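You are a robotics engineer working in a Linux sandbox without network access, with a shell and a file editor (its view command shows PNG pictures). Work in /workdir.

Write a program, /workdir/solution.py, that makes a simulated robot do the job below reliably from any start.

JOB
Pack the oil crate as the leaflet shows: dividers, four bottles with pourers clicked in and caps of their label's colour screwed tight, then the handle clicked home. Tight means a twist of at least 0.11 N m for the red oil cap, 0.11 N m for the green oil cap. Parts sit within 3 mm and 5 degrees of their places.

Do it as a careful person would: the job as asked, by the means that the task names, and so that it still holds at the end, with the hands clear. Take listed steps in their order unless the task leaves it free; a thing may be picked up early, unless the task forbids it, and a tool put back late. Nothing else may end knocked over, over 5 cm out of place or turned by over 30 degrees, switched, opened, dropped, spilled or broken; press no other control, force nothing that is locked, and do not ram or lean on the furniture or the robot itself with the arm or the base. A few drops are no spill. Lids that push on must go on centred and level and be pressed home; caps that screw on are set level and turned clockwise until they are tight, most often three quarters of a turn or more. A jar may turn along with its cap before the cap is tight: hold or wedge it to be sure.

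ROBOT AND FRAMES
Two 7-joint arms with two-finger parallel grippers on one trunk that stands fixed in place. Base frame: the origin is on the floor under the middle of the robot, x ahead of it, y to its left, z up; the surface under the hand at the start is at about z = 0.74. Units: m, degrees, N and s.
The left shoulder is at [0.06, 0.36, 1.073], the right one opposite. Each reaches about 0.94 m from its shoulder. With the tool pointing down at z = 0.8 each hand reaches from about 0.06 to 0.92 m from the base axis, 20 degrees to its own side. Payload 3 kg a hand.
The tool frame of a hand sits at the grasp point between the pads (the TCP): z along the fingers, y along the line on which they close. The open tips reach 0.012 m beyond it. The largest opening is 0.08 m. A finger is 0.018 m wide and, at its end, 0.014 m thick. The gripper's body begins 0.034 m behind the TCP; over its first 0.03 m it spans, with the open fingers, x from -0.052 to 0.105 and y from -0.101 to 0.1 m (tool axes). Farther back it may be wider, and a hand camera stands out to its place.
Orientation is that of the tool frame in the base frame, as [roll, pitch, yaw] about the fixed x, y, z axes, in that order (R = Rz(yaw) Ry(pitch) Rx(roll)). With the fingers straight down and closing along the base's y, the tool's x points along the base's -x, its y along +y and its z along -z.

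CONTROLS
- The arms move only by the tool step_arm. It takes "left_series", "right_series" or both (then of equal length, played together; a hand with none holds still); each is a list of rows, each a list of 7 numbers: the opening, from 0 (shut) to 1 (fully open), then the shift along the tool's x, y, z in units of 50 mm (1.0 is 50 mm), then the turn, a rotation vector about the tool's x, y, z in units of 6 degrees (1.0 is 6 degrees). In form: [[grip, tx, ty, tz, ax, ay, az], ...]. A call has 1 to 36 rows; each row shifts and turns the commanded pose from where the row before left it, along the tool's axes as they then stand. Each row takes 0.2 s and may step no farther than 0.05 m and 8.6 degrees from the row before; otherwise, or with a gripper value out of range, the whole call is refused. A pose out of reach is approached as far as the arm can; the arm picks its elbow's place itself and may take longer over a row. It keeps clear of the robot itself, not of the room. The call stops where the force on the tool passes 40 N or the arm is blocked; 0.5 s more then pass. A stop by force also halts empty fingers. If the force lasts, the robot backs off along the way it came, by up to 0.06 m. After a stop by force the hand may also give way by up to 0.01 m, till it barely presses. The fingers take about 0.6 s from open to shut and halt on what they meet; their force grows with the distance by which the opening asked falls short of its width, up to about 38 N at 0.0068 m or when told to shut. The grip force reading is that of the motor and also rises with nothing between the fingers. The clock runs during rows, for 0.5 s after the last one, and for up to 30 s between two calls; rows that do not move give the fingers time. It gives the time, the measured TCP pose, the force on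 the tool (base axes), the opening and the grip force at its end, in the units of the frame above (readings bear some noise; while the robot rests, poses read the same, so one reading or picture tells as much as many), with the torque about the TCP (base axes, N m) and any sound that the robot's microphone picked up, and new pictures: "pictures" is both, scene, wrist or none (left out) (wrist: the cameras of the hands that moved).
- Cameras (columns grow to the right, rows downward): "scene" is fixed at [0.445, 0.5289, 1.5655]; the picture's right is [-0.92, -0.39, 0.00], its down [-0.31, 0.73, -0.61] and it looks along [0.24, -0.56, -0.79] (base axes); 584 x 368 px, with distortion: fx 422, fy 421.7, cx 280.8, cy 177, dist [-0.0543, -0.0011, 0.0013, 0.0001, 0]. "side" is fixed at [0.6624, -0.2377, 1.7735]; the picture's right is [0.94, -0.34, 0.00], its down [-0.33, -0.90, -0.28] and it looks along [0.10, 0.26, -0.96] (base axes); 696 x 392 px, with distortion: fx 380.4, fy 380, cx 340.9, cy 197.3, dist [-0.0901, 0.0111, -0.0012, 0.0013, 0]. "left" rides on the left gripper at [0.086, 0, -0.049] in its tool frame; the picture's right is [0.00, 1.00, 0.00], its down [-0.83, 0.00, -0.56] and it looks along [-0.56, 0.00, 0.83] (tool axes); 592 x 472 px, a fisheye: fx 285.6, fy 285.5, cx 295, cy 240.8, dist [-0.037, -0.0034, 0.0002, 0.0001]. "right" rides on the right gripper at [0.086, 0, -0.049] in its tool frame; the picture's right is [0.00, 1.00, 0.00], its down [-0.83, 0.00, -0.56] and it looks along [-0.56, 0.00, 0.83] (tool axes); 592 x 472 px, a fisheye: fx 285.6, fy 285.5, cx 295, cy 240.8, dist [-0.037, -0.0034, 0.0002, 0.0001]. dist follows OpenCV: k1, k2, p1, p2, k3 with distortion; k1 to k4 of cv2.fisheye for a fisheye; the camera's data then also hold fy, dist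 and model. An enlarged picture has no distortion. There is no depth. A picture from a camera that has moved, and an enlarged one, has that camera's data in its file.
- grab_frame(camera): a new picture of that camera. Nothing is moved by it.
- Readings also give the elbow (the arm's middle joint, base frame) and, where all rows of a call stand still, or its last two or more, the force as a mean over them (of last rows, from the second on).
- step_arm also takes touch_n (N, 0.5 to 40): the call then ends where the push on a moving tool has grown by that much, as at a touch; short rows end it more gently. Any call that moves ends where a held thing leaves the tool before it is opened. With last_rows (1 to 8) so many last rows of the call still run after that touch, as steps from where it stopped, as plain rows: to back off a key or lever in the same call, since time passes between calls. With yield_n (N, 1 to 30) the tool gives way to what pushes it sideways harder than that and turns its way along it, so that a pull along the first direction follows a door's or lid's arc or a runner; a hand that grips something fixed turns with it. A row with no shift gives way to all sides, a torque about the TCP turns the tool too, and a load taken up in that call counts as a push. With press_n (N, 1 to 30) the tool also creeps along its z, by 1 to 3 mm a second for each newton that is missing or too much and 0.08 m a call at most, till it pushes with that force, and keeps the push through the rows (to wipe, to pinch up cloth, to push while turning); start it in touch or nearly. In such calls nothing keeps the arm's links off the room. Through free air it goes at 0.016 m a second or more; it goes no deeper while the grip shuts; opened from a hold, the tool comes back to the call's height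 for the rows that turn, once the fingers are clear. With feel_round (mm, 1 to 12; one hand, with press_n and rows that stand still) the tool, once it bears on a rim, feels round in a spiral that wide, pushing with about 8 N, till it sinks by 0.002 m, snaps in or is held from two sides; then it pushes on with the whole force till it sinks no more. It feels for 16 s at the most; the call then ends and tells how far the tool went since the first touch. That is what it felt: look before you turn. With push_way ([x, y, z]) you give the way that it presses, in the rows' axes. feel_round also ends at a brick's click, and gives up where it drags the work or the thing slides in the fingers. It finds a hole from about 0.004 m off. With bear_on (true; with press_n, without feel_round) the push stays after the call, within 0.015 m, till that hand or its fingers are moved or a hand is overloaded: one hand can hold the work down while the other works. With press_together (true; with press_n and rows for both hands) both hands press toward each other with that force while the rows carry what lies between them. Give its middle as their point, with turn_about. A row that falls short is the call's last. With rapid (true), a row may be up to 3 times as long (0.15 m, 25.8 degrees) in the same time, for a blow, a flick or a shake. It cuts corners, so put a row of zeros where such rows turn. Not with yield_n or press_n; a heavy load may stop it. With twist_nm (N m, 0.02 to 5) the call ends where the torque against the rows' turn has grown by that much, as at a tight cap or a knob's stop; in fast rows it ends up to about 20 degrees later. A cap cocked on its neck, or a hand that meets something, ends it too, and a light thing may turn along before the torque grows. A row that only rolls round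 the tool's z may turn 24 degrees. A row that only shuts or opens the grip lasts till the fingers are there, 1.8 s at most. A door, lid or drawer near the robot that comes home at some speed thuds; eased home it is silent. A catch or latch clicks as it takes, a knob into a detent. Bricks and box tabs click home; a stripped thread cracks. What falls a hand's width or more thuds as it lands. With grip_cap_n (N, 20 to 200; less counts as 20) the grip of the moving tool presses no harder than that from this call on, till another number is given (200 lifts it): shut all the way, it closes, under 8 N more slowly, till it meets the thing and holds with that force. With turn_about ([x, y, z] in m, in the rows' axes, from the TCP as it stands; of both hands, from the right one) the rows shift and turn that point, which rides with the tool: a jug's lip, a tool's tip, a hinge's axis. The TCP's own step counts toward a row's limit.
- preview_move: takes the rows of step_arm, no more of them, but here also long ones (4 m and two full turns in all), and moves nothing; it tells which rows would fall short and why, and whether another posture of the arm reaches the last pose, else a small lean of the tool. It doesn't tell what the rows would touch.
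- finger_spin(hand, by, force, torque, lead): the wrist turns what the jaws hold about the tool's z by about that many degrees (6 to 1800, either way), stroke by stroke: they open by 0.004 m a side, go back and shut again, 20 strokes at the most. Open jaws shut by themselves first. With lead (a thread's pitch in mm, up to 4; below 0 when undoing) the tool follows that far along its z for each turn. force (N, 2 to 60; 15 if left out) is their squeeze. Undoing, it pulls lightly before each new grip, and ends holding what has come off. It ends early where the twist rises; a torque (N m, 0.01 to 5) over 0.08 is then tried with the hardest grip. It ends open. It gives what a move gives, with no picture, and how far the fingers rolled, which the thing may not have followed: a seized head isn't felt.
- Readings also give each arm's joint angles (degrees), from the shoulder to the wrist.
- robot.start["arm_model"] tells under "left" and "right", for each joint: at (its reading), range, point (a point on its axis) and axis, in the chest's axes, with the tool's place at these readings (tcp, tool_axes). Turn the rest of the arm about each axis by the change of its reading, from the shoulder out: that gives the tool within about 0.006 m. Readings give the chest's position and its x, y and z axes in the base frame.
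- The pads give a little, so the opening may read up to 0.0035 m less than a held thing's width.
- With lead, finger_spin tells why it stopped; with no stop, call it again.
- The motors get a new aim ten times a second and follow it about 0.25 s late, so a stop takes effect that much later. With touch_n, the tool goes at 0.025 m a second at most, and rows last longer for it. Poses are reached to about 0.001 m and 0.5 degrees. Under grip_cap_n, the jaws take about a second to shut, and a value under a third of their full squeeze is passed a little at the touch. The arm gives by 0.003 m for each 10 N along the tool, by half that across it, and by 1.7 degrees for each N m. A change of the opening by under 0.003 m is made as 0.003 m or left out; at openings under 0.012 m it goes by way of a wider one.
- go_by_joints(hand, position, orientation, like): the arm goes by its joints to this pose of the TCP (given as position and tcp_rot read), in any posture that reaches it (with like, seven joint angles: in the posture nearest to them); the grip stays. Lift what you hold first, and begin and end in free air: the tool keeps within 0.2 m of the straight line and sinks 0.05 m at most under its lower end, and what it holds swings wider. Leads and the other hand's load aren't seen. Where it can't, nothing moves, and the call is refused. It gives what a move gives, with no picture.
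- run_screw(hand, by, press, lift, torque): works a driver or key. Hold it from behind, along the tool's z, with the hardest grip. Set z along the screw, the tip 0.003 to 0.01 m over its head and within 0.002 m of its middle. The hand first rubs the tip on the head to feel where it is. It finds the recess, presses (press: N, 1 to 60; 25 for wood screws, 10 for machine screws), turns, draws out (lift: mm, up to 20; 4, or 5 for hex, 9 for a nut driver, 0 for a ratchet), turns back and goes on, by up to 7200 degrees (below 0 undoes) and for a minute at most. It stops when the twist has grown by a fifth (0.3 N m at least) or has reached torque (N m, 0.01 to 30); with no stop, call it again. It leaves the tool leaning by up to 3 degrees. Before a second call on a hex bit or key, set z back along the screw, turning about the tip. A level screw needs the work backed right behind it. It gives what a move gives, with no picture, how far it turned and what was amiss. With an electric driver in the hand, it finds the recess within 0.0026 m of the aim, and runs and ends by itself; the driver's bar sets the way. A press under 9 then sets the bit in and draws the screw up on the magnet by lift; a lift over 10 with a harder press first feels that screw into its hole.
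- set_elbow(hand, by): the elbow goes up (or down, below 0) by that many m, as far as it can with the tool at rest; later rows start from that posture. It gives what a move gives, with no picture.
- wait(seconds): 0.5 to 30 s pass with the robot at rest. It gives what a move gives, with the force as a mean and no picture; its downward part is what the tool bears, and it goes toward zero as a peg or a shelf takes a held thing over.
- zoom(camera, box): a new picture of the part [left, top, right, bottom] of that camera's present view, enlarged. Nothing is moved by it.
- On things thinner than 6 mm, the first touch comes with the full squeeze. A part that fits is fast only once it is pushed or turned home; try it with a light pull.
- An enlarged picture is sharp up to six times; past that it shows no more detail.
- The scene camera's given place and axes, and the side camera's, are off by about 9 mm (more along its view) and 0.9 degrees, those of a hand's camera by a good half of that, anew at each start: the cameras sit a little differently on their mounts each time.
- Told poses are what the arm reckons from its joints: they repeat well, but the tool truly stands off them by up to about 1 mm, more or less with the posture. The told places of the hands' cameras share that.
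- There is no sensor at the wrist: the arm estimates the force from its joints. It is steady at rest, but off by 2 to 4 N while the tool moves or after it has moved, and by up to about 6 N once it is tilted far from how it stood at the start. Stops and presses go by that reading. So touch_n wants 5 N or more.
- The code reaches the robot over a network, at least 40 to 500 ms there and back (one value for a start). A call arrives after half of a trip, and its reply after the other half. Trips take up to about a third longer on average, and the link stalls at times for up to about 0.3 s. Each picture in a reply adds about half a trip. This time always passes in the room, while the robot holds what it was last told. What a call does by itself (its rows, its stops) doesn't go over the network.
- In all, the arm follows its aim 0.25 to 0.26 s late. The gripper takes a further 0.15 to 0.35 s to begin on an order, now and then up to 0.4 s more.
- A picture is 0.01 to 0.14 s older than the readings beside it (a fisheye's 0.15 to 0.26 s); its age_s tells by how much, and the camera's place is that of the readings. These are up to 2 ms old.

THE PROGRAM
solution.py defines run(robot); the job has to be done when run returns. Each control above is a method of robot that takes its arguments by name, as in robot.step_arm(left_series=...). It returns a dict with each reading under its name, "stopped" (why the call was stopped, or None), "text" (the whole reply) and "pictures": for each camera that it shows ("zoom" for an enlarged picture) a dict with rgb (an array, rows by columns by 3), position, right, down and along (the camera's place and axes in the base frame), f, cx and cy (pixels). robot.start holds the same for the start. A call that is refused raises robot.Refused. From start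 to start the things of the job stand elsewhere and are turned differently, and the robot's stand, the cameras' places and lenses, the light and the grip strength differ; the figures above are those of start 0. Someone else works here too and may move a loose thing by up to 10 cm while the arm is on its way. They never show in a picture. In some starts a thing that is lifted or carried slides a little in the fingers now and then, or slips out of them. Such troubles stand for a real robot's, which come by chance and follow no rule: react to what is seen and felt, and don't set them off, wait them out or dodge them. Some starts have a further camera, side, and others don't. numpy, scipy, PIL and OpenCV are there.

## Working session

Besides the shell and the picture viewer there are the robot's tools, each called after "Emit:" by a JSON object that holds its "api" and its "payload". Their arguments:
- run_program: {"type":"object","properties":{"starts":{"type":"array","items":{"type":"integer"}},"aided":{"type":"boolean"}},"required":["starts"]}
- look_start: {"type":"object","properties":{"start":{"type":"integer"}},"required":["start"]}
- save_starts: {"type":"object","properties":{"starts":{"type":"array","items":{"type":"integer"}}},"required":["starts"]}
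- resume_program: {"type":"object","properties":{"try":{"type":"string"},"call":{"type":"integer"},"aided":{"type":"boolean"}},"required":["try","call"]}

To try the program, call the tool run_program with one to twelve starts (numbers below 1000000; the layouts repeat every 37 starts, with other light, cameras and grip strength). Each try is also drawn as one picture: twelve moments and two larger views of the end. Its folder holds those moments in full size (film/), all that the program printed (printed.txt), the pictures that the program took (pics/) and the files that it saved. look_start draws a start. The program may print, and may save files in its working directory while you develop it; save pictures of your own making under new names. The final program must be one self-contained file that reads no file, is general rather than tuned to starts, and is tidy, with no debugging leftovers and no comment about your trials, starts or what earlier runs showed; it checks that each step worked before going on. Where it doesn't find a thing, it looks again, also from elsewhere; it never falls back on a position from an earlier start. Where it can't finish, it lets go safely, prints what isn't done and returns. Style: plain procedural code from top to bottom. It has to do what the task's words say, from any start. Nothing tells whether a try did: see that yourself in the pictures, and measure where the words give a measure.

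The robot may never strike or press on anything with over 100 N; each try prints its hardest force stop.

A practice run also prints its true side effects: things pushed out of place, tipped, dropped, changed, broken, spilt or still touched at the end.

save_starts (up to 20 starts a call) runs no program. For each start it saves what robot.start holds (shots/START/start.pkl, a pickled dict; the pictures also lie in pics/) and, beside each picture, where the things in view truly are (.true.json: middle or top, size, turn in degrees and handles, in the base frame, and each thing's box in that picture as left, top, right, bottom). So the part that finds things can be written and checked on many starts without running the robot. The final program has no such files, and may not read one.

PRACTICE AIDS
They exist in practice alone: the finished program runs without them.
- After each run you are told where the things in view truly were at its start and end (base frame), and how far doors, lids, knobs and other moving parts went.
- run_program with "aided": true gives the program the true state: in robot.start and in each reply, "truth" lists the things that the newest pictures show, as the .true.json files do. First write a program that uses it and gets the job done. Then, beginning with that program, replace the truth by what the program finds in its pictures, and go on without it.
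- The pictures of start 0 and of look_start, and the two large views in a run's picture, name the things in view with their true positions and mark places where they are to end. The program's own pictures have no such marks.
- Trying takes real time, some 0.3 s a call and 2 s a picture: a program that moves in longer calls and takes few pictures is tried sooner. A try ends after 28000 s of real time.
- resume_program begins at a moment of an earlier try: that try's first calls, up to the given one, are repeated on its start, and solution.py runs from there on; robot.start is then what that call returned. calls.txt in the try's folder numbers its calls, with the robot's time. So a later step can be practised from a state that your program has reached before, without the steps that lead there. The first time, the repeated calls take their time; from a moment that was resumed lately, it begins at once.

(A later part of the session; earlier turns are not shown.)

Emit:
{"api": "run_program", "payload": {"starts": [52,53,54,55,56,57,58,59,60,61], "aided": true}}

```text
start 52: the program ran to its end; ended at 959 s after 383 calls; force stops 0; side effects: none; picture: runs/042_start52/film.png
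truly, at the start (base frame, m): oil gift crate middle [0.682, -0.103, 0.773], turned 75.0 degrees; slotted divider middle [0.695, 0.185, 0.773], turned -90.0 degrees; slotted divider middle [0.74, 0.185, 0.773], turned -90.0 degrees; sesame oil bottle middle [0.581, 0.256, 0.809], turned 105.0 degrees; sesame oil bottle middle [0.621, -0.373, 0.809], turned 116.0 degrees; perilla oil bottle middle [0.62, 0.153, 0.809], turned -22.0 degrees; perilla oil bottle middle [0.647, -0.274, 0.809], turned -48.0 degrees; oil pourer middle [0.604, 0.329, 0.751], turned 23.0 degrees; red oil cap middle [0.492, 0.154, 0.76], turned 48.0 degrees; oil pourer middle [0.531, -0.332, 0.756], turned -148.0 degrees; red oil cap middle [0.523, -0.258, 0.76], turned -96.0 degrees; oil pourer middle [0.556, 0.131, 0.756], turned -48.0 degrees; green oil cap middle [0.452, 0.223, 0.755], turned 18.0 degrees; oil pourer middle [0.51, -0.13, 0.751], turned -173.0 degrees; green oil cap middle [0.49, -0.38, 0.76], turned -63.0 degrees; crate handle middle [0.723, -0.365, 0.825], turned -96.0 degrees
truly, at the end (base frame, m): oil gift crate middle [0.649, -0.075, 0.773], turned 77.0 degrees; sesame oil bottle middle [0.617, -0.094, 0.812], turned 77.0 degrees; sesame oil bottle middle [0.629, -0.043, 0.812], turned -100.0 degrees; perilla oil bottle middle [0.681, -0.055, 0.812], turned -103.0 degrees; perilla oil bottle middle [0.669, -0.106, 0.812], turned 77.0 degrees; red oil cap middle [0.617, -0.094, 0.879], turned 91.0 degrees; red oil cap middle [0.629, -0.043, 0.879], turned -104.0 degrees; green oil cap middle [0.681, -0.055, 0.879], turned -41.0 degrees; green oil cap middle [0.669, -0.106, 0.879], turned -30.0 degrees; crate handle middle [0.649, -0.075, 0.856], turned -103.0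 degrees; handle tray middle [0.618, -0.354, 0.752], turned -96.0 degrees
The crate is packed.
VERDICT 16 []

start 53: the program ran to its end; ended at 994 s after 385 calls; force stops 0; side effects: none; picture: runs/042_start53/film.png
truly, at the start (base frame, m): oil gift crate middle [0.792, -0.115, 0.773], turned -22.0 degrees; slotted divider middle [0.785, 0.15, 0.773], turned -88.0 degrees; slotted divider middle [0.83, 0.152, 0.773], turned -88.0 degrees; sesame oil bottle middle [0.708, 0.197, 0.809], turned -88.0 degrees; sesame oil bottle middle [0.651, -0.346, 0.809], turned 94.0 degrees; perilla oil bottle middle [0.737, 0.074, 0.809], turned -65.0 degrees; perilla oil bottle middle [0.759, -0.4, 0.809], turned -118.0 degrees; oil pourer middle [0.567, -0.012, 0.751], turned 78.0 degrees; red oil cap middle [0.651, 0.06, 0.76], turned -146.0 degrees; oil pourer middle [0.65, -0.403, 0.756], turned -90.0 degrees; red oil cap middle [0.71, -0.323, 0.76], turned 25.0 degrees; oil pourer middle [0.626, 0.146, 0.756], turned -13.0 degrees; green oil cap middle [0.621, 0.218, 0.76], turned 57.0 degrees; oil pourer middle [0.624, -0.23, 0.751], turned 47.0 degrees; green oil cap middle [0.612, -0.522, 0.755], turned 46.0 degrees; crate handle middle [0.83, -0.375, 0.825], turned -90.0 degrees
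truly, at the end (base frame, m): oil gift crate middle [0.622, -0.11, 0.773], turned 10.0 degrees; sesame oil bottle middle [0.6, -0.141, 0.812], turned -170.0 degrees; sesame oil bottle middle [0.653, -0.132, 0.812], turned -168.0 degrees; perilla oil bottle middle [0.644, -0.08, 0.812], turned 10.0 degrees; perilla oil bottle middle [0.591, -0.088, 0.812], turned 11.0 degrees; red oil cap middle [0.653, -0.132, 0.879], turned -149.0 degrees; red oil cap middle [0.6, -0.141, 0.879], turned 29.0 degrees; green oil cap middle [0.591, -0.088, 0.879], turned 80.0 degrees; green oil cap middle [0.644, -0.08, 0.879], turned 11.0 degrees; crate handle middle [0.622, -0.11, 0.856], turned -170.0 degrees; handle tray middle [0.725, -0.375, 0.752], turned -90.0 degrees
The crate is packed.
VERDICT 15 []

start 54: the program ran to its end; ended at 1359 s after 585 calls; force stops 0; side effects: none; picture: runs/042_start54/film.png
truly, at the start (base frame, m): oil gift crate middle [0.735, -0.164, 0.773], turned -103.0 degrees; slotted divider middle [0.795, 0.085, 0.773], turned -90.0 degrees; slotted divider middle [0.84, 0.085, 0.773], turned -90.0 degrees; sesame oil bottle middle [0.746, 0.146, 0.809], turned -69.0 degrees; sesame oil bottle middle [0.72, -0.475, 0.809], turned -90.0 degrees; perilla oil bottle middle [0.743, 0.035, 0.809], turned -39.0 degrees; perilla oil bottle middle [0.752, -0.4, 0.809], turned -104.0 degrees; oil pourer middle [0.56, 0.222, 0.751], turned 28.0 degrees; red oil cap middle [0.658, 0.014, 0.76], turned -167.0 degrees; oil pourer middle [0.616, -0.444, 0.756], turned -152.0 degrees; red oil cap middle [0.633, -0.334, 0.76], turned 142.0 degrees; oil pourer middle [0.597, 0.043, 0.756], turned 63.0 degrees; green oil cap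 middle [0.659, 0.117, 0.76], turned 65.0 degrees; oil pourer middle [0.624, -0.206, 0.751], turned -75.0 degrees; green oil cap middle [0.657, -0.523, 0.76], turned 103.0 degrees; crate handle middle [0.83, -0.425, 0.825], turned -90.0 degrees
truly, at the end (base frame, m): oil gift crate middle [0.621, -0.109, 0.773], turned -115.0 degrees; sesame oil bottle middle [0.609, -0.073, 0.812], turned -115.0 degrees; sesame oil bottle middle [0.586, -0.121, 0.812], turned -114.0 degrees; perilla oil bottle middle [0.633, -0.145, 0.812], turned -115.0 degrees; perilla oil bottle middle [0.657, -0.096, 0.812], turned -115.0 degrees; red oil cap middle [0.586, -0.121, 0.879], turned 137.0 degrees; red oil cap middle [0.609, -0.073, 0.879], turned 163.0 degrees; green oil cap middle [0.657, -0.096, 0.879], turned 25.0 degrees; green oil cap middle [0.633, -0.145, 0.879], turned 122.0 degrees; crate handle middle [0.621, -0.109, 0.856], turned -115.0 degrees; handle tray middle [0.725, -0.425, 0.752], turned -90.0 degrees
Trouble: the crate isn't where it was.
Trouble: the divider won't go in.
Trouble: the fingers didn't close well on the pourer.
Trouble: the right arm doesn't reach its aim.
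The crate is packed.
VERDICT 16 []

start 55: the program ran to its end; ended at 1071 s after 409 calls; force stops 0; side effects: none; picture: runs/042_start55/film.png
truly, at the start (base frame, m): oil gift crate middle [0.759, -0.036, 0.773], turned 44.0 degrees; slotted divider middle [0.795, 0.235, 0.773], turned -90.0 degrees; slotted divider middle [0.84, 0.235, 0.773], turned -90.0 degrees; sesame oil bottle middle [0.681, 0.312, 0.809], turned -173.0 degrees; sesame oil bottle middle [0.721, -0.336, 0.809], turned -92.0 degrees; perilla oil bottle middle [0.735, 0.151, 0.809], turned -48.0 degrees; perilla oil bottle middle [0.706, -0.267, 0.809], turned -175.0 degrees; oil pourer middle [0.623, 0.4, 0.75], turned 12.0 degrees; red oil cap middle [0.62, 0.15, 0.76], turned -90.0 degrees; oil pourer middle [0.67, -0.337, 0.756], turned 6.0 degrees; red oil cap middle [0.626, -0.086, 0.755], turned 147.0 degrees; oil pourer middle [0.554, 0.185, 0.751], turned 127.0 degrees; green oil cap middle [0.604, 0.297, 0.76], turned -143.0 degrees; oil pourer middle [0.631, -0.211, 0.756], turned -168.0 degrees; green oil cap middle [0.685, -0.392, 0.76], turned 54.0 degrees; crate handle middle [0.832, -0.289, 0.825], turned -92.0 degrees
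truly, at the end (base frame, m): oil gift crate middle [0.697, 0.006, 0.773], turned 43.0 degrees; slotted divider middle [0.697, 0.006, 0.776], turned -48.0 degrees; sesame oil bottle middle [0.699, 0.044, 0.812], turned -135.0 degrees; sesame oil bottle middle [0.659, 0.009, 0.812], turned -137.0 degrees; perilla oil bottle middle [0.696, -0.032, 0.812], turned -137.0 degrees; perilla oil bottle middle [0.734, 0.004, 0.812], turned -137.0 degrees; red oil cap middle [0.659, 0.009, 0.879], turned -93.0 degrees; red oil cap middle [0.699, 0.044, 0.879], turned -152.0 degrees; green oil cap middle [0.734, 0.004, 0.879], turned -144.0 degrees; green oil cap middle [0.696, -0.032, 0.879], turned 142.0 degrees; crate handle middle [0.697, 0.006, 0.856], turned -137.0 degrees
The crate is packed.
VERDICT 15 []

start 56: the program ran to its end; ended at 1029 s after 372 calls; force stops 0; side effects: none; picture: runs/042_start56/film.png
truly, at the start (base frame, m): oil gift crate middle [0.662, 0.016, 0.773], turned -96.0 degrees; slotted divider middle [0.695, 0.285, 0.773], turned -90.0 degrees; slotted divider middle [0.74, 0.285, 0.773], turned -90.0 degrees; sesame oil bottle middle [0.62, 0.335, 0.809], turned -90.0 degrees; sesame oil bottle middle [0.598, -0.287, 0.809], turned -92.0 degrees; perilla oil bottle middle [0.637, 0.267, 0.809], turned 165.0 degrees; perilla oil bottle middle [0.528, -0.154, 0.809], turned 34.0 degrees; oil pourer middle [0.574, 0.431, 0.751], turned -163.0 degrees; red oil cap middle [0.451, 0.175, 0.755], turned -39.0 degrees; oil pourer middle [0.529, -0.262, 0.756], turned -92.0 degrees; red oil cap middle [0.525, -0.015, 0.755], turned -82.0 degrees; oil pourer middle [0.456, 0.245, 0.751], turned -18.0 degrees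; green oil cap middle [0.541, 0.317, 0.76], turned 43.0 degrees; oil pourer middle [0.524, -0.216, 0.756], turned 108.0 degrees; green oil cap middle [0.531, -0.318, 0.76], turned 52.0 degrees; crate handle middle [0.71, -0.24, 0.825], turned -92.0 degrees
truly, at the end (base frame, m): oil gift crate middle [0.668, 0.012, 0.773], turned -93.0 degrees; sesame oil bottle middle [0.643, 0.04, 0.812], turned -92.0 degrees; sesame oil bottle middle [0.641, -0.012, 0.812], turned -93.0 degrees; perilla oil bottle middle [0.697, 0.037, 0.812], turned 87.0 degrees; perilla oil bottle middle [0.693, -0.016, 0.812], turned 89.0 degrees; red oil cap middle [0.643, 0.04, 0.879], turned -85.0 degrees; red oil cap middle [0.641, -0.012, 0.879], turned -111.0 degrees; green oil cap middle [0.697, 0.037, 0.879], turned 41.0 degrees; green oil cap middle [0.693, -0.016, 0.879], turned 23.0 degrees; crate handle middle [0.668, 0.012, 0.856], turned -93.0 degrees; divider tray middle [0.625, 0.285, 0.748], turned -90.0 degrees; handle tray middle [0.605, -0.237, 0.752], turned -92.0 degrees
The crate is packed.
VERDICT 17 []

start 57: the program ran to its end; ended at 1031 s after 385 calls; force stops 0; side effects: none; picture: runs/042_start57/film.png
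truly, at the start (base frame, m): oil gift crate middle [0.611, 0.033, 0.773], turned -73.0 degrees; slotted divider middle [0.745, 0.285, 0.773], turned -90.0 degrees; slotted divider middle [0.79, 0.285, 0.773], turned -90.0 degrees; sesame oil bottle middle [0.668, 0.378, 0.809], turned -88.0 degrees; sesame oil bottle middle [0.592, -0.256, 0.809], turned 147.0 degrees; perilla oil bottle middle [0.676, 0.26, 0.809], turned 145.0 degrees; perilla oil bottle middle [0.662, -0.129, 0.809], turned -98.0 degrees; oil pourer middle [0.6, 0.313, 0.756], turned -90.0 degrees; red oil cap middle [0.582, 0.179, 0.76], turned -50.0 degrees; oil pourer middle [0.677, -0.224, 0.756], turned -104.0 degrees; red oil cap middle [0.57, -0.14, 0.76], turned -90.0 degrees; oil pourer middle [0.544, 0.25, 0.756], turned -147.0 degrees; green oil cap middle [0.503, 0.326, 0.755], turned 65.0 degrees; oil pourer middle [0.578, -0.198, 0.756], turned 103.0 degrees; green oil cap middle [0.665, -0.332, 0.76], turned -120.0 degrees; crate handle middle [0.78, -0.225, 0.825], turned -90.0 degrees
truly, at the end (base frame, m): oil gift crate middle [0.62, 0.032, 0.773], turned -72.0 degrees; sesame oil bottle middle [0.586, 0.049, 0.812], turned -71.0 degrees; sesame oil bottle middle [0.603, -0.001, 0.812], turned 108.0 degrees; perilla oil bottle middle [0.653, 0.015, 0.812], turned 110.0 degrees; perilla oil bottle middle [0.637, 0.066, 0.812], turned -72.0 degrees; red oil cap middle [0.603, -0.001, 0.879], turned -76.0 degrees; red oil cap middle [0.586, 0.049, 0.879], turned -47.0 degrees; green oil cap middle [0.637, 0.066, 0.879], turned -51.0 degrees; green oil cap middle [0.653, 0.015, 0.879], turned -54.0 degrees; crate handle middle [0.62, 0.032, 0.856], turned -71.0 degrees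; divider tray middle [0.675, 0.285, 0.748], turned -90.0 degrees
The crate is packed.
VERDICT 17 []

start 58: the program ran to its end; ended at 950 s after 398 calls; force stops 0; side effects: none; picture: runs/042_start58/film.png
truly, at the start (base frame, m): oil gift crate middle [0.668, 0.047, 0.773], turned -12.0 degrees; slotted divider middle [0.795, 0.285, 0.773], turned -90.0 degrees; slotted divider middle [0.84, 0.285, 0.773], turned -90.0 degrees; sesame oil bottle middle [0.725, 0.376, 0.809], turned -142.0 degrees; sesame oil bottle middle [0.654, -0.257, 0.809], turned 175.0 degrees; perilla oil bottle middle [0.729, 0.267, 0.809], turned 149.0 degrees; perilla oil bottle middle [0.713, -0.129, 0.809], turned -5.0 degrees; oil pourer middle [0.591, 0.35, 0.756], turned -25.0 degrees; red oil cap middle [0.661, 0.247, 0.76], turned 93.0 degrees; oil pourer middle [0.652, -0.16, 0.756], turned 75.0 degrees; red oil cap middle [0.749, -0.206, 0.76], turned -47.0 degrees; oil pourer middle [0.553, 0.288, 0.751], turned -21.0 degrees; green oil cap middle [0.554, 0.414, 0.755], turned 50.0 degrees; oil pourer middle [0.612, -0.142, 0.756], turned 9.0 degrees; green oil cap middle [0.62, -0.31, 0.76], turned -90.0 degrees; crate handle middle [0.83, -0.225, 0.825], turned -90.0 degrees
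truly, at the end (base frame, m): oil gift crate middle [0.675, 0.044, 0.773], turned -8.0 degrees; sesame oil bottle middle [0.645, 0.021, 0.812], turned 173.0 degrees; sesame oil bottle middle [0.697, 0.014, 0.812], turned 171.0 degrees; perilla oil bottle middle [0.704, 0.066, 0.812], turned 172.0 degrees; perilla oil bottle middle [0.653, 0.074, 0.812], turned -8.0 degrees; red oil cap middle [0.697, 0.014, 0.879], turned 100.0 degrees; red oil cap middle [0.645, 0.021, 0.879], turned -10.0 degrees; green oil cap middle [0.653, 0.074, 0.879], turned 42.0 degrees; green oil cap middle [0.704, 0.066, 0.879], turned -83.0 degrees; crate handle middle [0.675, 0.044, 0.856], turned 172.0 degrees
The crate is packed.
VERDICT 15 []

start 59: the program ran to its end; ended at 1063 s after 444 calls; force stops 0; side effects: none; picture: runs/042_start59/film.png
truly, at the start (base frame, m): oil gift crate middle [0.726, -0.12, 0.773], turned -121.0 degrees; slotted divider middle [0.795, 0.135, 0.773], turned -90.0 degrees; slotted divider middle [0.84, 0.135, 0.773], turned -90.0 degrees; sesame oil bottle middle [0.708, 0.208, 0.809], turned 132.0 degrees; sesame oil bottle middle [0.691, -0.435, 0.809], turned -117.0 degrees; perilla oil bottle middle [0.728, 0.094, 0.809], turned -33.0 degrees; perilla oil bottle middle [0.712, -0.347, 0.809], turned 147.0 degrees; oil pourer middle [0.553, 0.206, 0.751], turned -157.0 degrees; red oil cap middle [0.6, 0.048, 0.76], turned -130.0 degrees; oil pourer middle [0.612, -0.383, 0.756], turned -89.0 degrees; red oil cap middle [0.62, -0.29, 0.76], turned -90.0 degrees; oil pourer middle [0.556, 0.13, 0.751], turned -136.0 degrees; green oil cap middle [0.639, 0.199, 0.76], turned -9.0 degrees; oil pourer middle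 [0.65, -0.347, 0.756], turned -90.0 degrees; green oil cap middle [0.554, -0.273, 0.755], turned 12.0 degrees; crate handle middle [0.83, -0.375, 0.825], turned -90.0 degrees
truly, at the end (base frame, m): oil gift crate middle [0.635, -0.099, 0.773], turned -135.0 degrees; slotted divider middle [0.636, -0.099, 0.776], turned -135.0 degrees; slotted divider middle [0.635, -0.098, 0.776], turned -45.0 degrees; sesame oil bottle middle [0.598, -0.099, 0.812], turned 46.0 degrees; sesame oil bottle middle [0.636, -0.061, 0.812], turned -135.0 degrees; perilla oil bottle middle [0.673, -0.098, 0.812], turned -133.0 degrees; perilla oil bottle middle [0.635, -0.137, 0.812], turned -135.0 degrees; red oil cap middle [0.636, -0.061, 0.879], turned -130.0 degrees; red oil cap middle [0.598, -0.099, 0.879], turned -72.0 degrees; green oil cap middle [0.635, -0.137, 0.879], turned -7.0 degrees; green oil cap middle [0.673, -0.098, 0.879], turned 14.0 degrees; crate handle middle [0.635, -0.099, 0.856], turned -135.0 degrees; handle tray middle [0.725, -0.375, 0.752], turned -90.0 degrees
The crate is packed.
VERDICT 16 []

start 60: the program ran to its end; ended at 1076 s after 428 calls; force stops 0; side effects: none; picture: runs/042_start60/film.png
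truly, at the start (base frame, m): oil gift crate middle [0.763, -0.025, 0.773], turned -143.0 degrees; slotted divider middle [0.845, 0.235, 0.773], turned -90.0 degrees; slotted divider middle [0.89, 0.235, 0.773], turned -90.0 degrees; sesame oil bottle middle [0.787, 0.324, 0.809], turned -121.0 degrees; sesame oil bottle middle [0.788, -0.314, 0.809], turned 168.0 degrees; perilla oil bottle middle [0.791, 0.211, 0.809], turned 105.0 degrees; perilla oil bottle middle [0.786, -0.189, 0.809], turned -122.0 degrees; oil pourer middle [0.609, 0.097, 0.751], turned -157.0 degrees; red oil cap middle [0.687, 0.157, 0.76], turned 108.0 degrees; oil pourer middle [0.702, -0.335, 0.756], turned -91.0 degrees; red oil cap middle [0.667, -0.172, 0.76], turned -28.0 degrees; oil pourer middle [0.606, 0.161, 0.751], turned 170.0 degrees; green oil cap middle [0.695, 0.339, 0.76], turned -89.0 degrees; oil pourer middle [0.719, -0.246, 0.756], turned 127.0 degrees; green oil cap middle [0.645, -0.322, 0.76], turned -134.0 degrees; crate handle middle [0.88, -0.275, 0.825], turned -90.0 degrees
truly, at the end (base frame, m): oil gift crate middle [0.687, -0.007, 0.773], turned -139.0 degrees; slotted divider middle [0.688, -0.008, 0.776], turned -139.0 degrees; slotted divider middle [0.688, -0.008, 0.776], turned -49.0 degrees; sesame oil bottle middle [0.691, 0.029, 0.812], turned -139.0 degrees; sesame oil bottle middle [0.651, -0.005, 0.812], turned -138.0 degrees; perilla oil bottle middle [0.684, -0.045, 0.812], turned 41.0 degrees; perilla oil bottle middle [0.725, -0.01, 0.812], turned -138.0 degrees; red oil cap middle [0.691, 0.029, 0.879], turned 104.0 degrees; red oil cap middle [0.651, -0.005, 0.879], turned -60.0 degrees; green oil cap middle [0.684, -0.045, 0.879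], turned -176.0 degrees; green oil cap middle [0.725, -0.01, 0.879], turned -136.0 degrees; crate handle middle [0.687, -0.007, 0.856], turned -139.0 degrees
The crate is packed.
VERDICT 15 ['red bottle [-1. -3.  0.] y0 t0', 'red cap [-1. -3.  0.] y0 t0', 'pourer [-1. -3.  1.] y0 t0']

start 61: the program ran to its end; ended at 1179 s after 391 calls; force stops 0; side effects: none; picture: runs/042_start61/film.png
truly, at the start (base frame, m): oil gift crate middle [0.657, -0.026, 0.773], turned 123.0 degrees; slotted divider middle [0.795, 0.235, 0.773], turned -90.0 degrees; slotted divider middle [0.84, 0.235, 0.773], turned -90.0 degrees; sesame oil bottle middle [0.719, 0.322, 0.809], turned 83.0 degrees; sesame oil bottle middle [0.72, -0.325, 0.809], turned -90.0 degrees; perilla oil bottle middle [0.72, 0.185, 0.809], turned -90.0 degrees; perilla oil bottle middle [0.754, -0.187, 0.809], turned -165.0 degrees; oil pourer middle [0.665, 0.348, 0.756], turned 152.0 degrees; red oil cap middle [0.625, 0.129, 0.76], turned 95.0 degrees; oil pourer middle [0.67, -0.329, 0.756], turned 82.0 degrees; red oil cap middle [0.62, -0.19, 0.76], turned -90.0 degrees; oil pourer middle [0.552, 0.146, 0.751], turned 37.0 degrees; green oil cap middle [0.553, 0.283, 0.755], turned -133.0 degrees; oil pourer middle [0.667, -0.23, 0.756], turned -53.0 degrees; green oil cap middle [0.719, -0.372, 0.76], turned -29.0 degrees; crate handle middle [0.83, -0.275, 0.825], turned -90.0 degrees
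truly, at the end (base frame, m): oil gift crate middle [0.661, -0.029, 0.773], turned 126.0 degrees; slotted divider middle [0.661, -0.029, 0.776], turned -54.0 degrees; slotted divider middle [0.662, -0.029, 0.776], turned -144.0 degrees; sesame oil bottle middle [0.656, -0.066, 0.812], turned 127.0 degrees; sesame oil bottle middle [0.624, -0.022, 0.812], turned -54.0 degrees; perilla oil bottle middle [0.668, 0.008, 0.812], turned -52.0 degrees; perilla oil bottle middle [0.698, -0.035, 0.812], turned -54.0 degrees; red oil cap middle [0.624, -0.022, 0.879], turned 128.0 degrees; red oil cap middle [0.656, -0.066, 0.879], turned -110.0 degrees; green oil cap middle [0.698, -0.035, 0.879], turned 129.0 degrees; green oil cap middle [0.668, 0.008, 0.879], turned -5.0 degrees; crate handle middle [0.661, -0.029, 0.856], turned -54.0 degrees
Trouble: the green bottle slipped out of the right hand.
The crate is packed.
VERDICT 16 []
```

```bash
cd /workdir; python tools/sm.py 042 700
```

```text
042_start52 959s: 73 grip red bottle True q 0.41 n 286 wide 0.73 change [ 1.1 -0.1 6.7] [ 0.2 0.1 -0.4] err [-0.1 0.2 0.8] yaw 0.0 tilt 0 | VERDICT 16 [] out0
042_start53 993s: VERDICT 15 [] out0
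042_start54 1358s: 66 TRUTH crate None off by [79. 1. 0.] tilt 0 | 82 TROUBLE the crate isn't where it was | 134 EASE divider False h 53.0 wiggles ['0.8518>0.4'] | 143 EASE divider False h 53.2 wiggles ['0.8518>0.3'] | 152 EASE divider False h 53.4 wiggles ['0.8516>0.2'] | 162 EASE divider False h 53.3 wiggles ['0.8514>0.2'] | 163 TROUBLE the divider won't go in | 177 STOCK missing [] [('crate', [0.604, -0.124, 0.778], 0)] | 193 EASE divider True h -4.0 wiggles ['0.8525>2.5'] | 213 EASE red bottle False h 57.9 wiggles ['0.9282>0.1'] | 236 grip green bottle True q 0.74 n 288 change [ 2.3 -0. -3.7] [-0.1 0.2 1.1] err [-1.6 -3.1 4.7] yaw 0.8 tilt 0.2/0 | 359 TROUBLE the fingers didn't close well on the pourer | 4
042_start55 1070s: 7 STOCK missing [] [('pourer', [0.623, 0.4, 0.751], 112)] | 10 INSPECT pourer [0.623, 0.4, 0.751] q 0.61 err [-0.4 -0.5 0.7] yaw 0.0 tilt 112.0/112 | 23 INSPECT pourer [0.585, 0.436, 0.751] q 0.82 err [ 0.2 -0.6 0.4] yaw 0.0 tilt 64.0/63 | 36 INSPECT pourer [0.582, 0.434, 0.752] q 0.82 err [-0.1 -0.7 0.5] yaw 0.0 tilt 0.0/0 | 132 grip green bottle True q 0.70 n 352 change [-0.1 0. 3.6] [-0. 0.2 0.3] err [ 0.8 -0.4 0.8] yaw -0.7 tilt 0.6/1 | 358 HOME red cap False [0.8 0.6 9.3] ([0.695, 0.003], 44.0) | VERDICT 15 [] out0
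042_start56 1028s: 87 EASE green bottle True h 2.0 wiggles ['0.9242>0.8'] | VERDICT 17 [] out0
042_start57 1029s: 150 EASE pourer True h 2.6 wiggles ['0.9026>4.8'] | VERDICT 17 [] out0
042_start58 949s: 255 EASE red cap False h 11.6 wiggles [] | 260 EASE red cap False h 12.3 wiggles [] | VERDICT 15 [] out0
042_start59 1062s: 140 grip red bottle True q 0.31 n 266 wide 0.78 change [0.4 0.1 7.4] [ 0.1 -0.6 0.1] err [0.3 0.8 1.3] yaw -0.2 tilt 0.8/1 | VERDICT 16 [] out0
042_start60 1075s: VERDICT 15 ['red bottle [-1. -3. 0.] y0 t0', 'red cap [-1. -3. 0.] y0 t0', 'pourer [-1. -3. 1.] y0 t0'] out0
042_start61 1176s: 105 TROUBLE the green bottle slipped out of the right hand | 151 EASE pourer True h 1.7 wiggles ['0.9020>3.8'] | VERDICT 16 [] out0
```

```bash
cd /workdir && ls && wc -l src/*.py && ls runs 2>/dev/null | tail -5; ls -d */ | head -50
```

```text
build.py
dev
exp1.py
exp2.py
exp3.py
exp4.py
exp5.py
exp6.py
exp7.py
exp8.py
lib0.py
pics
runs
shots
solution.py
src
src_v1
src_v2
src_v3
src_v4
src_v5
src_v6
start0
tools
view
   226 src/a_geom.py
    81 src/b_view.py
   245 src/c_fit.py
   308 src/d_find.py
    66 src/e_table.py
   195 src/f_arm.py
   323 src/g_plan.py
   230 src/h_look.py
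   532 src/i_job.py
  2206 total
042_start57
042_start58
042_start59
042_start60
042_start61
dev/
pics/
runs/
shots/
src/
src_v1/
src_v2/
src_v3/
src_v4/
src_v5/
src_v6/
start0/
tools/
view/
```

```bash
cd /workdir && cat src/a_geom.py src/b_view.py
```

```text
"""Packs the oil crate: dividers, bottles, pourers, caps, then the handle.

The hand cameras are calibrated on the fingers and the crate. Parts are found by
colour in several views and measured by fitting their edges, before each grip and
again in the hand. Each step is checked by depth, force and sight. Units: m, degrees.
"""
from dataclasses import dataclass
from itertools import product
from types import SimpleNamespace

import cv2
import numpy as np
from scipy.spatial import cKDTree
from scipy.spatial.transform import Rotation

HANDS = ("left", "right")
SHOULDER = {"left": np.array([0.06, 0.36, 1.073]), "right": np.array([0.06, -0.36, 1.073])}
TABLE = 0.74
TRAY = TABLE + 0.005
UP = np.array([0.0, 0.0, 1.0])

# All that the program knows while it runs; run() fills it.
world = SimpleNamespace()


@dataclass(eq=False)
class Thing:
    kind: str
    pose: np.ndarray
    holder: str = None          # the hand that holds it
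    grip: np.ndarray = None     # its pose in the axes of that hand's tool
    origin: np.ndarray = None   # its pose before it was last taken
    seat: object = None         # where it is packed


# ---------------------------------------------------------------- poses

def vec(*values):
    return np.array(values, float)


def heading(yaw):
    return vec(np.cos(np.radians(yaw)), np.sin(np.radians(yaw)), 0)


def bearing(v):
    return np.degrees(np.arctan2(v[1], v[0]))


def wrap(angle, period=360):
    return (angle + period / 2) % period - period / 2


def frame(place=(0, 0, 0), turn=(0, 0, 0)):
    """A 4 x 4 pose from a place and a rotation vector in degrees."""
    pose = np.eye(4)
    pose[:3, :3] = Rotation.from_rotvec(np.radians(turn)).as_matrix()
    pose[:3, 3] = place
    return pose


def frames(places, turns):
    poses = np.tile(np.eye(4), (len(places), 1, 1))
    poses[:, :3, :3], poses[:, :3, 3] = turns.as_matrix(), places
    return poses


def upright(x, y, z, yaw=0.0):
    return frame((x, y, z), (0, 0, yaw))


def inverse(pose):
    return np.linalg.inv(pose)


def apply(pose, points):
    return np.asarray(points) @ pose[:3, :3].T + pose[:3, 3]


def shifted(pose, by):
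    return frame(by) @ pose


def turn_of(pose):
    return np.degrees(Rotation.from_matrix(pose[:3, :3]).as_rotvec())


def turn_between(first, second):
    """The shortest turn from one direction to another, as a rotation vector."""
    axis = np.cross(first, second)
    return axis / (np.linalg.norm(axis) + 1e-12) * np.degrees(np.arccos(np.clip(first @ second, -1, 1)))


def tilt_of(pose):
    return np.degrees(np.arccos(np.clip(pose[2, 2], -1, 1)))


def slant_of(pose):
    return min(tilt_of(pose), 180 - tilt_of(pose))


def yaw_of(pose):
    return bearing(pose[:3, 0])


def apart(a, b):
    """Level distance between the places of two poses."""
    return np.linalg.norm(a[:2, 3] - b[:2, 3])


def grid(*axes):
    return np.stack(np.meshgrid(*axes, indexing="ij"), -1).reshape(-1, len(axes))


def span(half, step):
    count = round(half / step)
    return np.arange(-count, count + 1) * step


# ---------------------------------------------------------------- shapes of the parts

def prism(outline, low, high, tint, pose=np.eye(4), smooth=False):
    """A convex solid: an outline in mm, counter-clockwise, drawn out along z."""
    outline, low, high = np.array(outline) / 1000, low / 1000, high / 1000
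    count = len(outline)
    sides = np.roll(outline, -1, axis=0) - outline
    normals = np.c_[sides[:, 1], -sides[:, 0], np.zeros(count)]
    normals = np.vstack([normals / np.linalg.norm(normals, axis=1)[:, None], -UP, UP]) @ pose[:3, :3].T
    foot = apply(pose, np.c_[outline, np.full(count, low)])
    top = apply(pose, np.c_[outline, np.full(count, high)])
    edges = []
    for i in range(count):
        j = (i + 1) % count
        edges += [(foot[i], foot[j], normals[i], normals[-2], False),
                  (top[i], top[j], normals[i], normals[-1], False),
                  (foot[j], top[j], normals[i], normals[j], smooth)]
    offsets = (normals * np.vstack([foot, foot[:1], top[:1]])).sum(1)
    return SimpleNamespace(normals=normals, offsets=offsets, edges=edges, tint=tint, corners=np.vstack([foot, top]))


def block(xs, ys, zs, tint=None, pose=np.eye(4)):
    (x0, x1), (y0, y1) = sorted(xs), sorted(ys)
    return prism([(x0, y0), (x1, y0), (x1, y1), (x0, y1)], *sorted(zs), tint, pose)


def drum(radius, low, high, tint, pose=np.eye(4)):
    return prism([radius * heading(a)[:2] for a in np.arange(0, 360, 15)], low, high, tint, pose, True)


def rounded(half, radius, low, high, tint):
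    outline = [(half - radius) * 2 ** 0.5 * heading(45 + k)[:2] + radius * heading(k + a)[:2]
               for k in (0, 90, 180, 270) for a in (0, 30, 60, 90)]
    return prism(outline, low, high, tint, smooth=True)


def depth_in(solid, points):
    return (solid.offsets - points @ solid.normals.T).min(-1)


def shape(solids, step):
    """Samples the edges of some solids, and fills them with points; solids without a tint show no edge."""
    rows, tints = [], []
    for solid in solids:
        for a, b, first, second, smooth in solid.edges if solid.tint else ():
            length = np.linalg.norm(b - a)
            count = max(1, round(length / step), min(4, int(length / 0.0012)) * (len(solid.edges) < 20))
            points = a + ((np.arange(count) + 0.5) / count)[:, None] * (b - a)
            for other in solids:
                if other is not solid and other.tint:
                    points = points[depth_in(other, points) < -1e-5]
            rows += [np.r_[point, (b - a) / length, first, second, smooth] for point in points]
            tints += [solid.tint] * len(points)
    rows = np.array(rows)
    corners = np.vstack([solid.corners for solid in solids])
    low, high = corners.min(0), corners.max(0)
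    cloud = grid(*[np.linspace(a + 1e-4, b - 1e-4, int((b - a) / 0.009) + 2) for a, b in zip(low, high)])
    cloud = cloud[np.any([depth_in(solid, cloud) > 0 for solid in solids], axis=0)]
    return SimpleNamespace(solids=solids, points=rows[:, :3], tangents=rows[:, 3:6], faces=(rows[:, 6:9], rows[:, 9:12]),
                           smooth=rows[:, 12] > 0, tints=np.array(tints), main_tint=max(sorted(set(tints)), key=tints.count),
                           low=low, high=high, middle=(low + high) / 2, hull=block(*1000 * np.array([low, high]).T), cloud=np.vstack([cloud, corners]))


def crate_shape():
    """The sockets lie on its x axis."""
    solids = [block((-52, 52), (-52, 52), (0, 8))]
    for k in range(4):
        side = upright(0, 0, 0, 90 * k)
        solids += [block((51.2, 60), (3.1, 60), (0, 66), "pine", side), block((51.2, 60), (-51.2, -3.1), (0, 66), "pine", side),
                   block((54.9, 60), (-3.1, 3.1), (0, 66), "pine", side)]
        if k % 2 == 0:
            solids += [block((67, 70.5), (-14.3, 14.3), (31, 60), "brass", side), block((60, 67), (10.3, 14.3), (31, 60), "brass", side),
                       block((60, 67), (-14.3, -10.3), (31, 60), "brass", side)]
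    return shape(solids, 0.005)


def divider_shape():
    """The slot opens toward its z axis."""
    half = [(3, 0), (54, 0), (54, 56), (5, 56), (3, 54)]
    halves = [prism(half, -2.5, 2.5, "pine", upright(0, 0, 0, yaw) @ frame(turn=(90, 0, 0))) for yaw in (0, 180)]
    return shape(halves + [block((-3, 3), (-2.5, 2.5), (0, 28), "pine")], 0.005)


def bottle_shape(colour):
    """The white labels face along its y axis."""
    labels = [block((-17, 17), (side * 22, side * 23.3), (40.5, 70.5), "any") for side in (1, -1)]
    return shape([rounded(22.5, 8, 0, 98, None), drum(15, 98, 112, None), drum(12.4, 112, 128, "glass"),
                  drum(8, 128.02, 128.04, "any"), rounded(23, 8, 28, 80, colour)] + labels, 0.004)


def handle_shape():
    bar = frame((0, 0, 0.15), (0, 90, 0))
    return shape([block((60.5, 66), (-9, 9), (0, 160), "walnut"), block((-66, -60.5), (-9, 9), (0, 160), "walnut"),
                  drum(6.5, -60.5, 60.5, "walnut", bar)], 0.005)


SHAPES = {
    "crate": crate_shape(),
    "divider": divider_shape(),
    "red bottle": bottle_shape("red"),
    "green bottle": bottle_shape("green"),
    "pourer": shape([drum(6.2, 0, 1.5, None), drum(7.7, 1.5, 9, "white"), drum(11.4, 9, 12, "white"),
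                     drum(6.6, 12, 23, "white"), drum(3, 23.02, 23.04, "any")], 0.003),
    "red cap": shape([drum(16.25, 0, 29, "red"), drum(15.6, 29, 30, "red")], 0.004),
    "green cap": shape([drum(16.25, 0, 29, "green"), drum(15.6, 29, 30, "green")], 0.004),
    "handle": handle_shape(),
}


# ---------------------------------------------------------------- pictures

NOMINAL_MOUNT = frame((0.086, 0, -0.049), (0, -34.2, 0)) @ frame(turn=(0, 0, 90))

# Straight edges of one finger in the tool's axes, from its pad's face, in mm.
FINGER_EDGES = np.array([
    [9.16, 9.4, 6.41, 9.29, 9.35, -2.83], [5.43, 8.07, -6.46, -4.68, 8.04, -6.53], [-8.2, 6.41, -6.3, -8.2, 1.87, -6.2],
    [8.55, 11.28, 9.56, 8.55, 2.15, 9.56], [9.19, 14.31, 6.6, 9.3, 14.3, -1.83], [9.84, 16.43, -8.41, 10.83, 22.9, -19.71],
    [11.02, 25.12, -25.31, 11.1, 25.09, -31.1], [-8.18, 9.37, -9.53, -9.32, 14.47, -17.98]]) / 1000
PALM_EDGE = np.array([[14.8, -60, -35.1, 14.8, 60, -35.1]]) / 1000


def make_view(hand, picture, place, width):
    """A picture as logarithmic brightness and two hues, with the pose of the tool that took it."""
    axes = np.column_stack([picture["right"], picture["down"], picture["along"]])
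    tool = frame(place)
    tool[:3, :3] = Rotation.from_matrix(axes @ NOMINAL_MOUNT[:3, :3].T).as_matrix()
    mix = np.array([[0.33, 1, 0], [0.45, -1, 1], [0.22, 0, -1]], np.float32)
    image = cv2.GaussianBlur(np.log(picture["rgb"].astype(np.float32) + 20) @ mix, (0, 0), 0.8)
    return SimpleNamespace(hand=hand, image=image, tool=tool, width=width, maps={},
                           focal=vec(picture["f"], picture.get("fy", picture["f"])), middle=vec(picture["cx"], picture["cy"]),
                           lens=picture["dist"] if picture.get("model") == "fisheye" else None)


def camera_of(view):
    return view.tool @ world.mount[view.hand]


def pixels(view, points):
    """Where points given in the camera's axes show in its picture."""
    if view.lens is None:
        scale = 1 / np.maximum(points[..., 2], 1e-4)
    else:
        radius = np.hypot(points[..., 0], points[..., 1]) + 1e-9
        angle = np.arctan2(radius, points[..., 2])
        scale = angle * np.polyval([*view.lens[3::-1], 1], angle * angle) / radius
    return view.middle + view.focal * points[..., :2] * scale[..., None]


def project(view, points):
    return pixels(view, apply(inverse(camera_of(view)), points))


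def in_picture(view, spots):
    rows, columns = view.image.shape[:2]
    inside = (spots.min(-1) > 5) & (spots[..., 0] < columns - 6) & (spots[..., 1] < rows - 6)
    return inside if view.lens is None else inside & (np.linalg.norm(spots - view.middle, axis=-1) < 282)


def sample(image, spots):
    rows = spots.reshape(len(spots), -1, 2).astype(np.float32, copy=False)
    values = cv2.remap(image, rows, None, cv2.INTER_LINEAR, borderMode=cv2.BORDER_REPLICATE)
    return values.reshape(spots.shape[:-1] + image.shape[2:])


def hidden(eye, points, solids):
    """Which points lie behind one of the solids, seen from the eye."""
    rays = points - eye
    reach = 1 - 0.0006 / np.linalg.norm(rays, axis=1)
    behind = np.zeros(len(points), bool)
    for solid in solids:
        room, speed = solid.offsets - 5e-5 - solid.normals @ eye, rays @ solid.normals.T
        steps = room / np.where(abs(speed) < 1e-12, 1e-12, speed)
        enter = np.where(speed <= -1e-12, steps, 0).max(1)
        behind |= enter < np.minimum(np.where(speed > -1e-12, steps, 1).min(1), reach)
    return behind


def hand_solids(width):
    half = 500 * width
    solids = [block((-34, 22), (-105, 105), (-130, -33))]
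    for side in (1, -1):
        solids += [block((-10, 10), (side * half, side * (half + 16)), (-8, 11)),
                   block((-12, 12), (side * (half + 7), side * (half + 27)), (-34, -8))]
    return solids


def behind_hand(view, points):
    return hidden(world.mount[view.hand][:3, 3], apply(inverse(view.tool), points), hand_solids(view.width))
```

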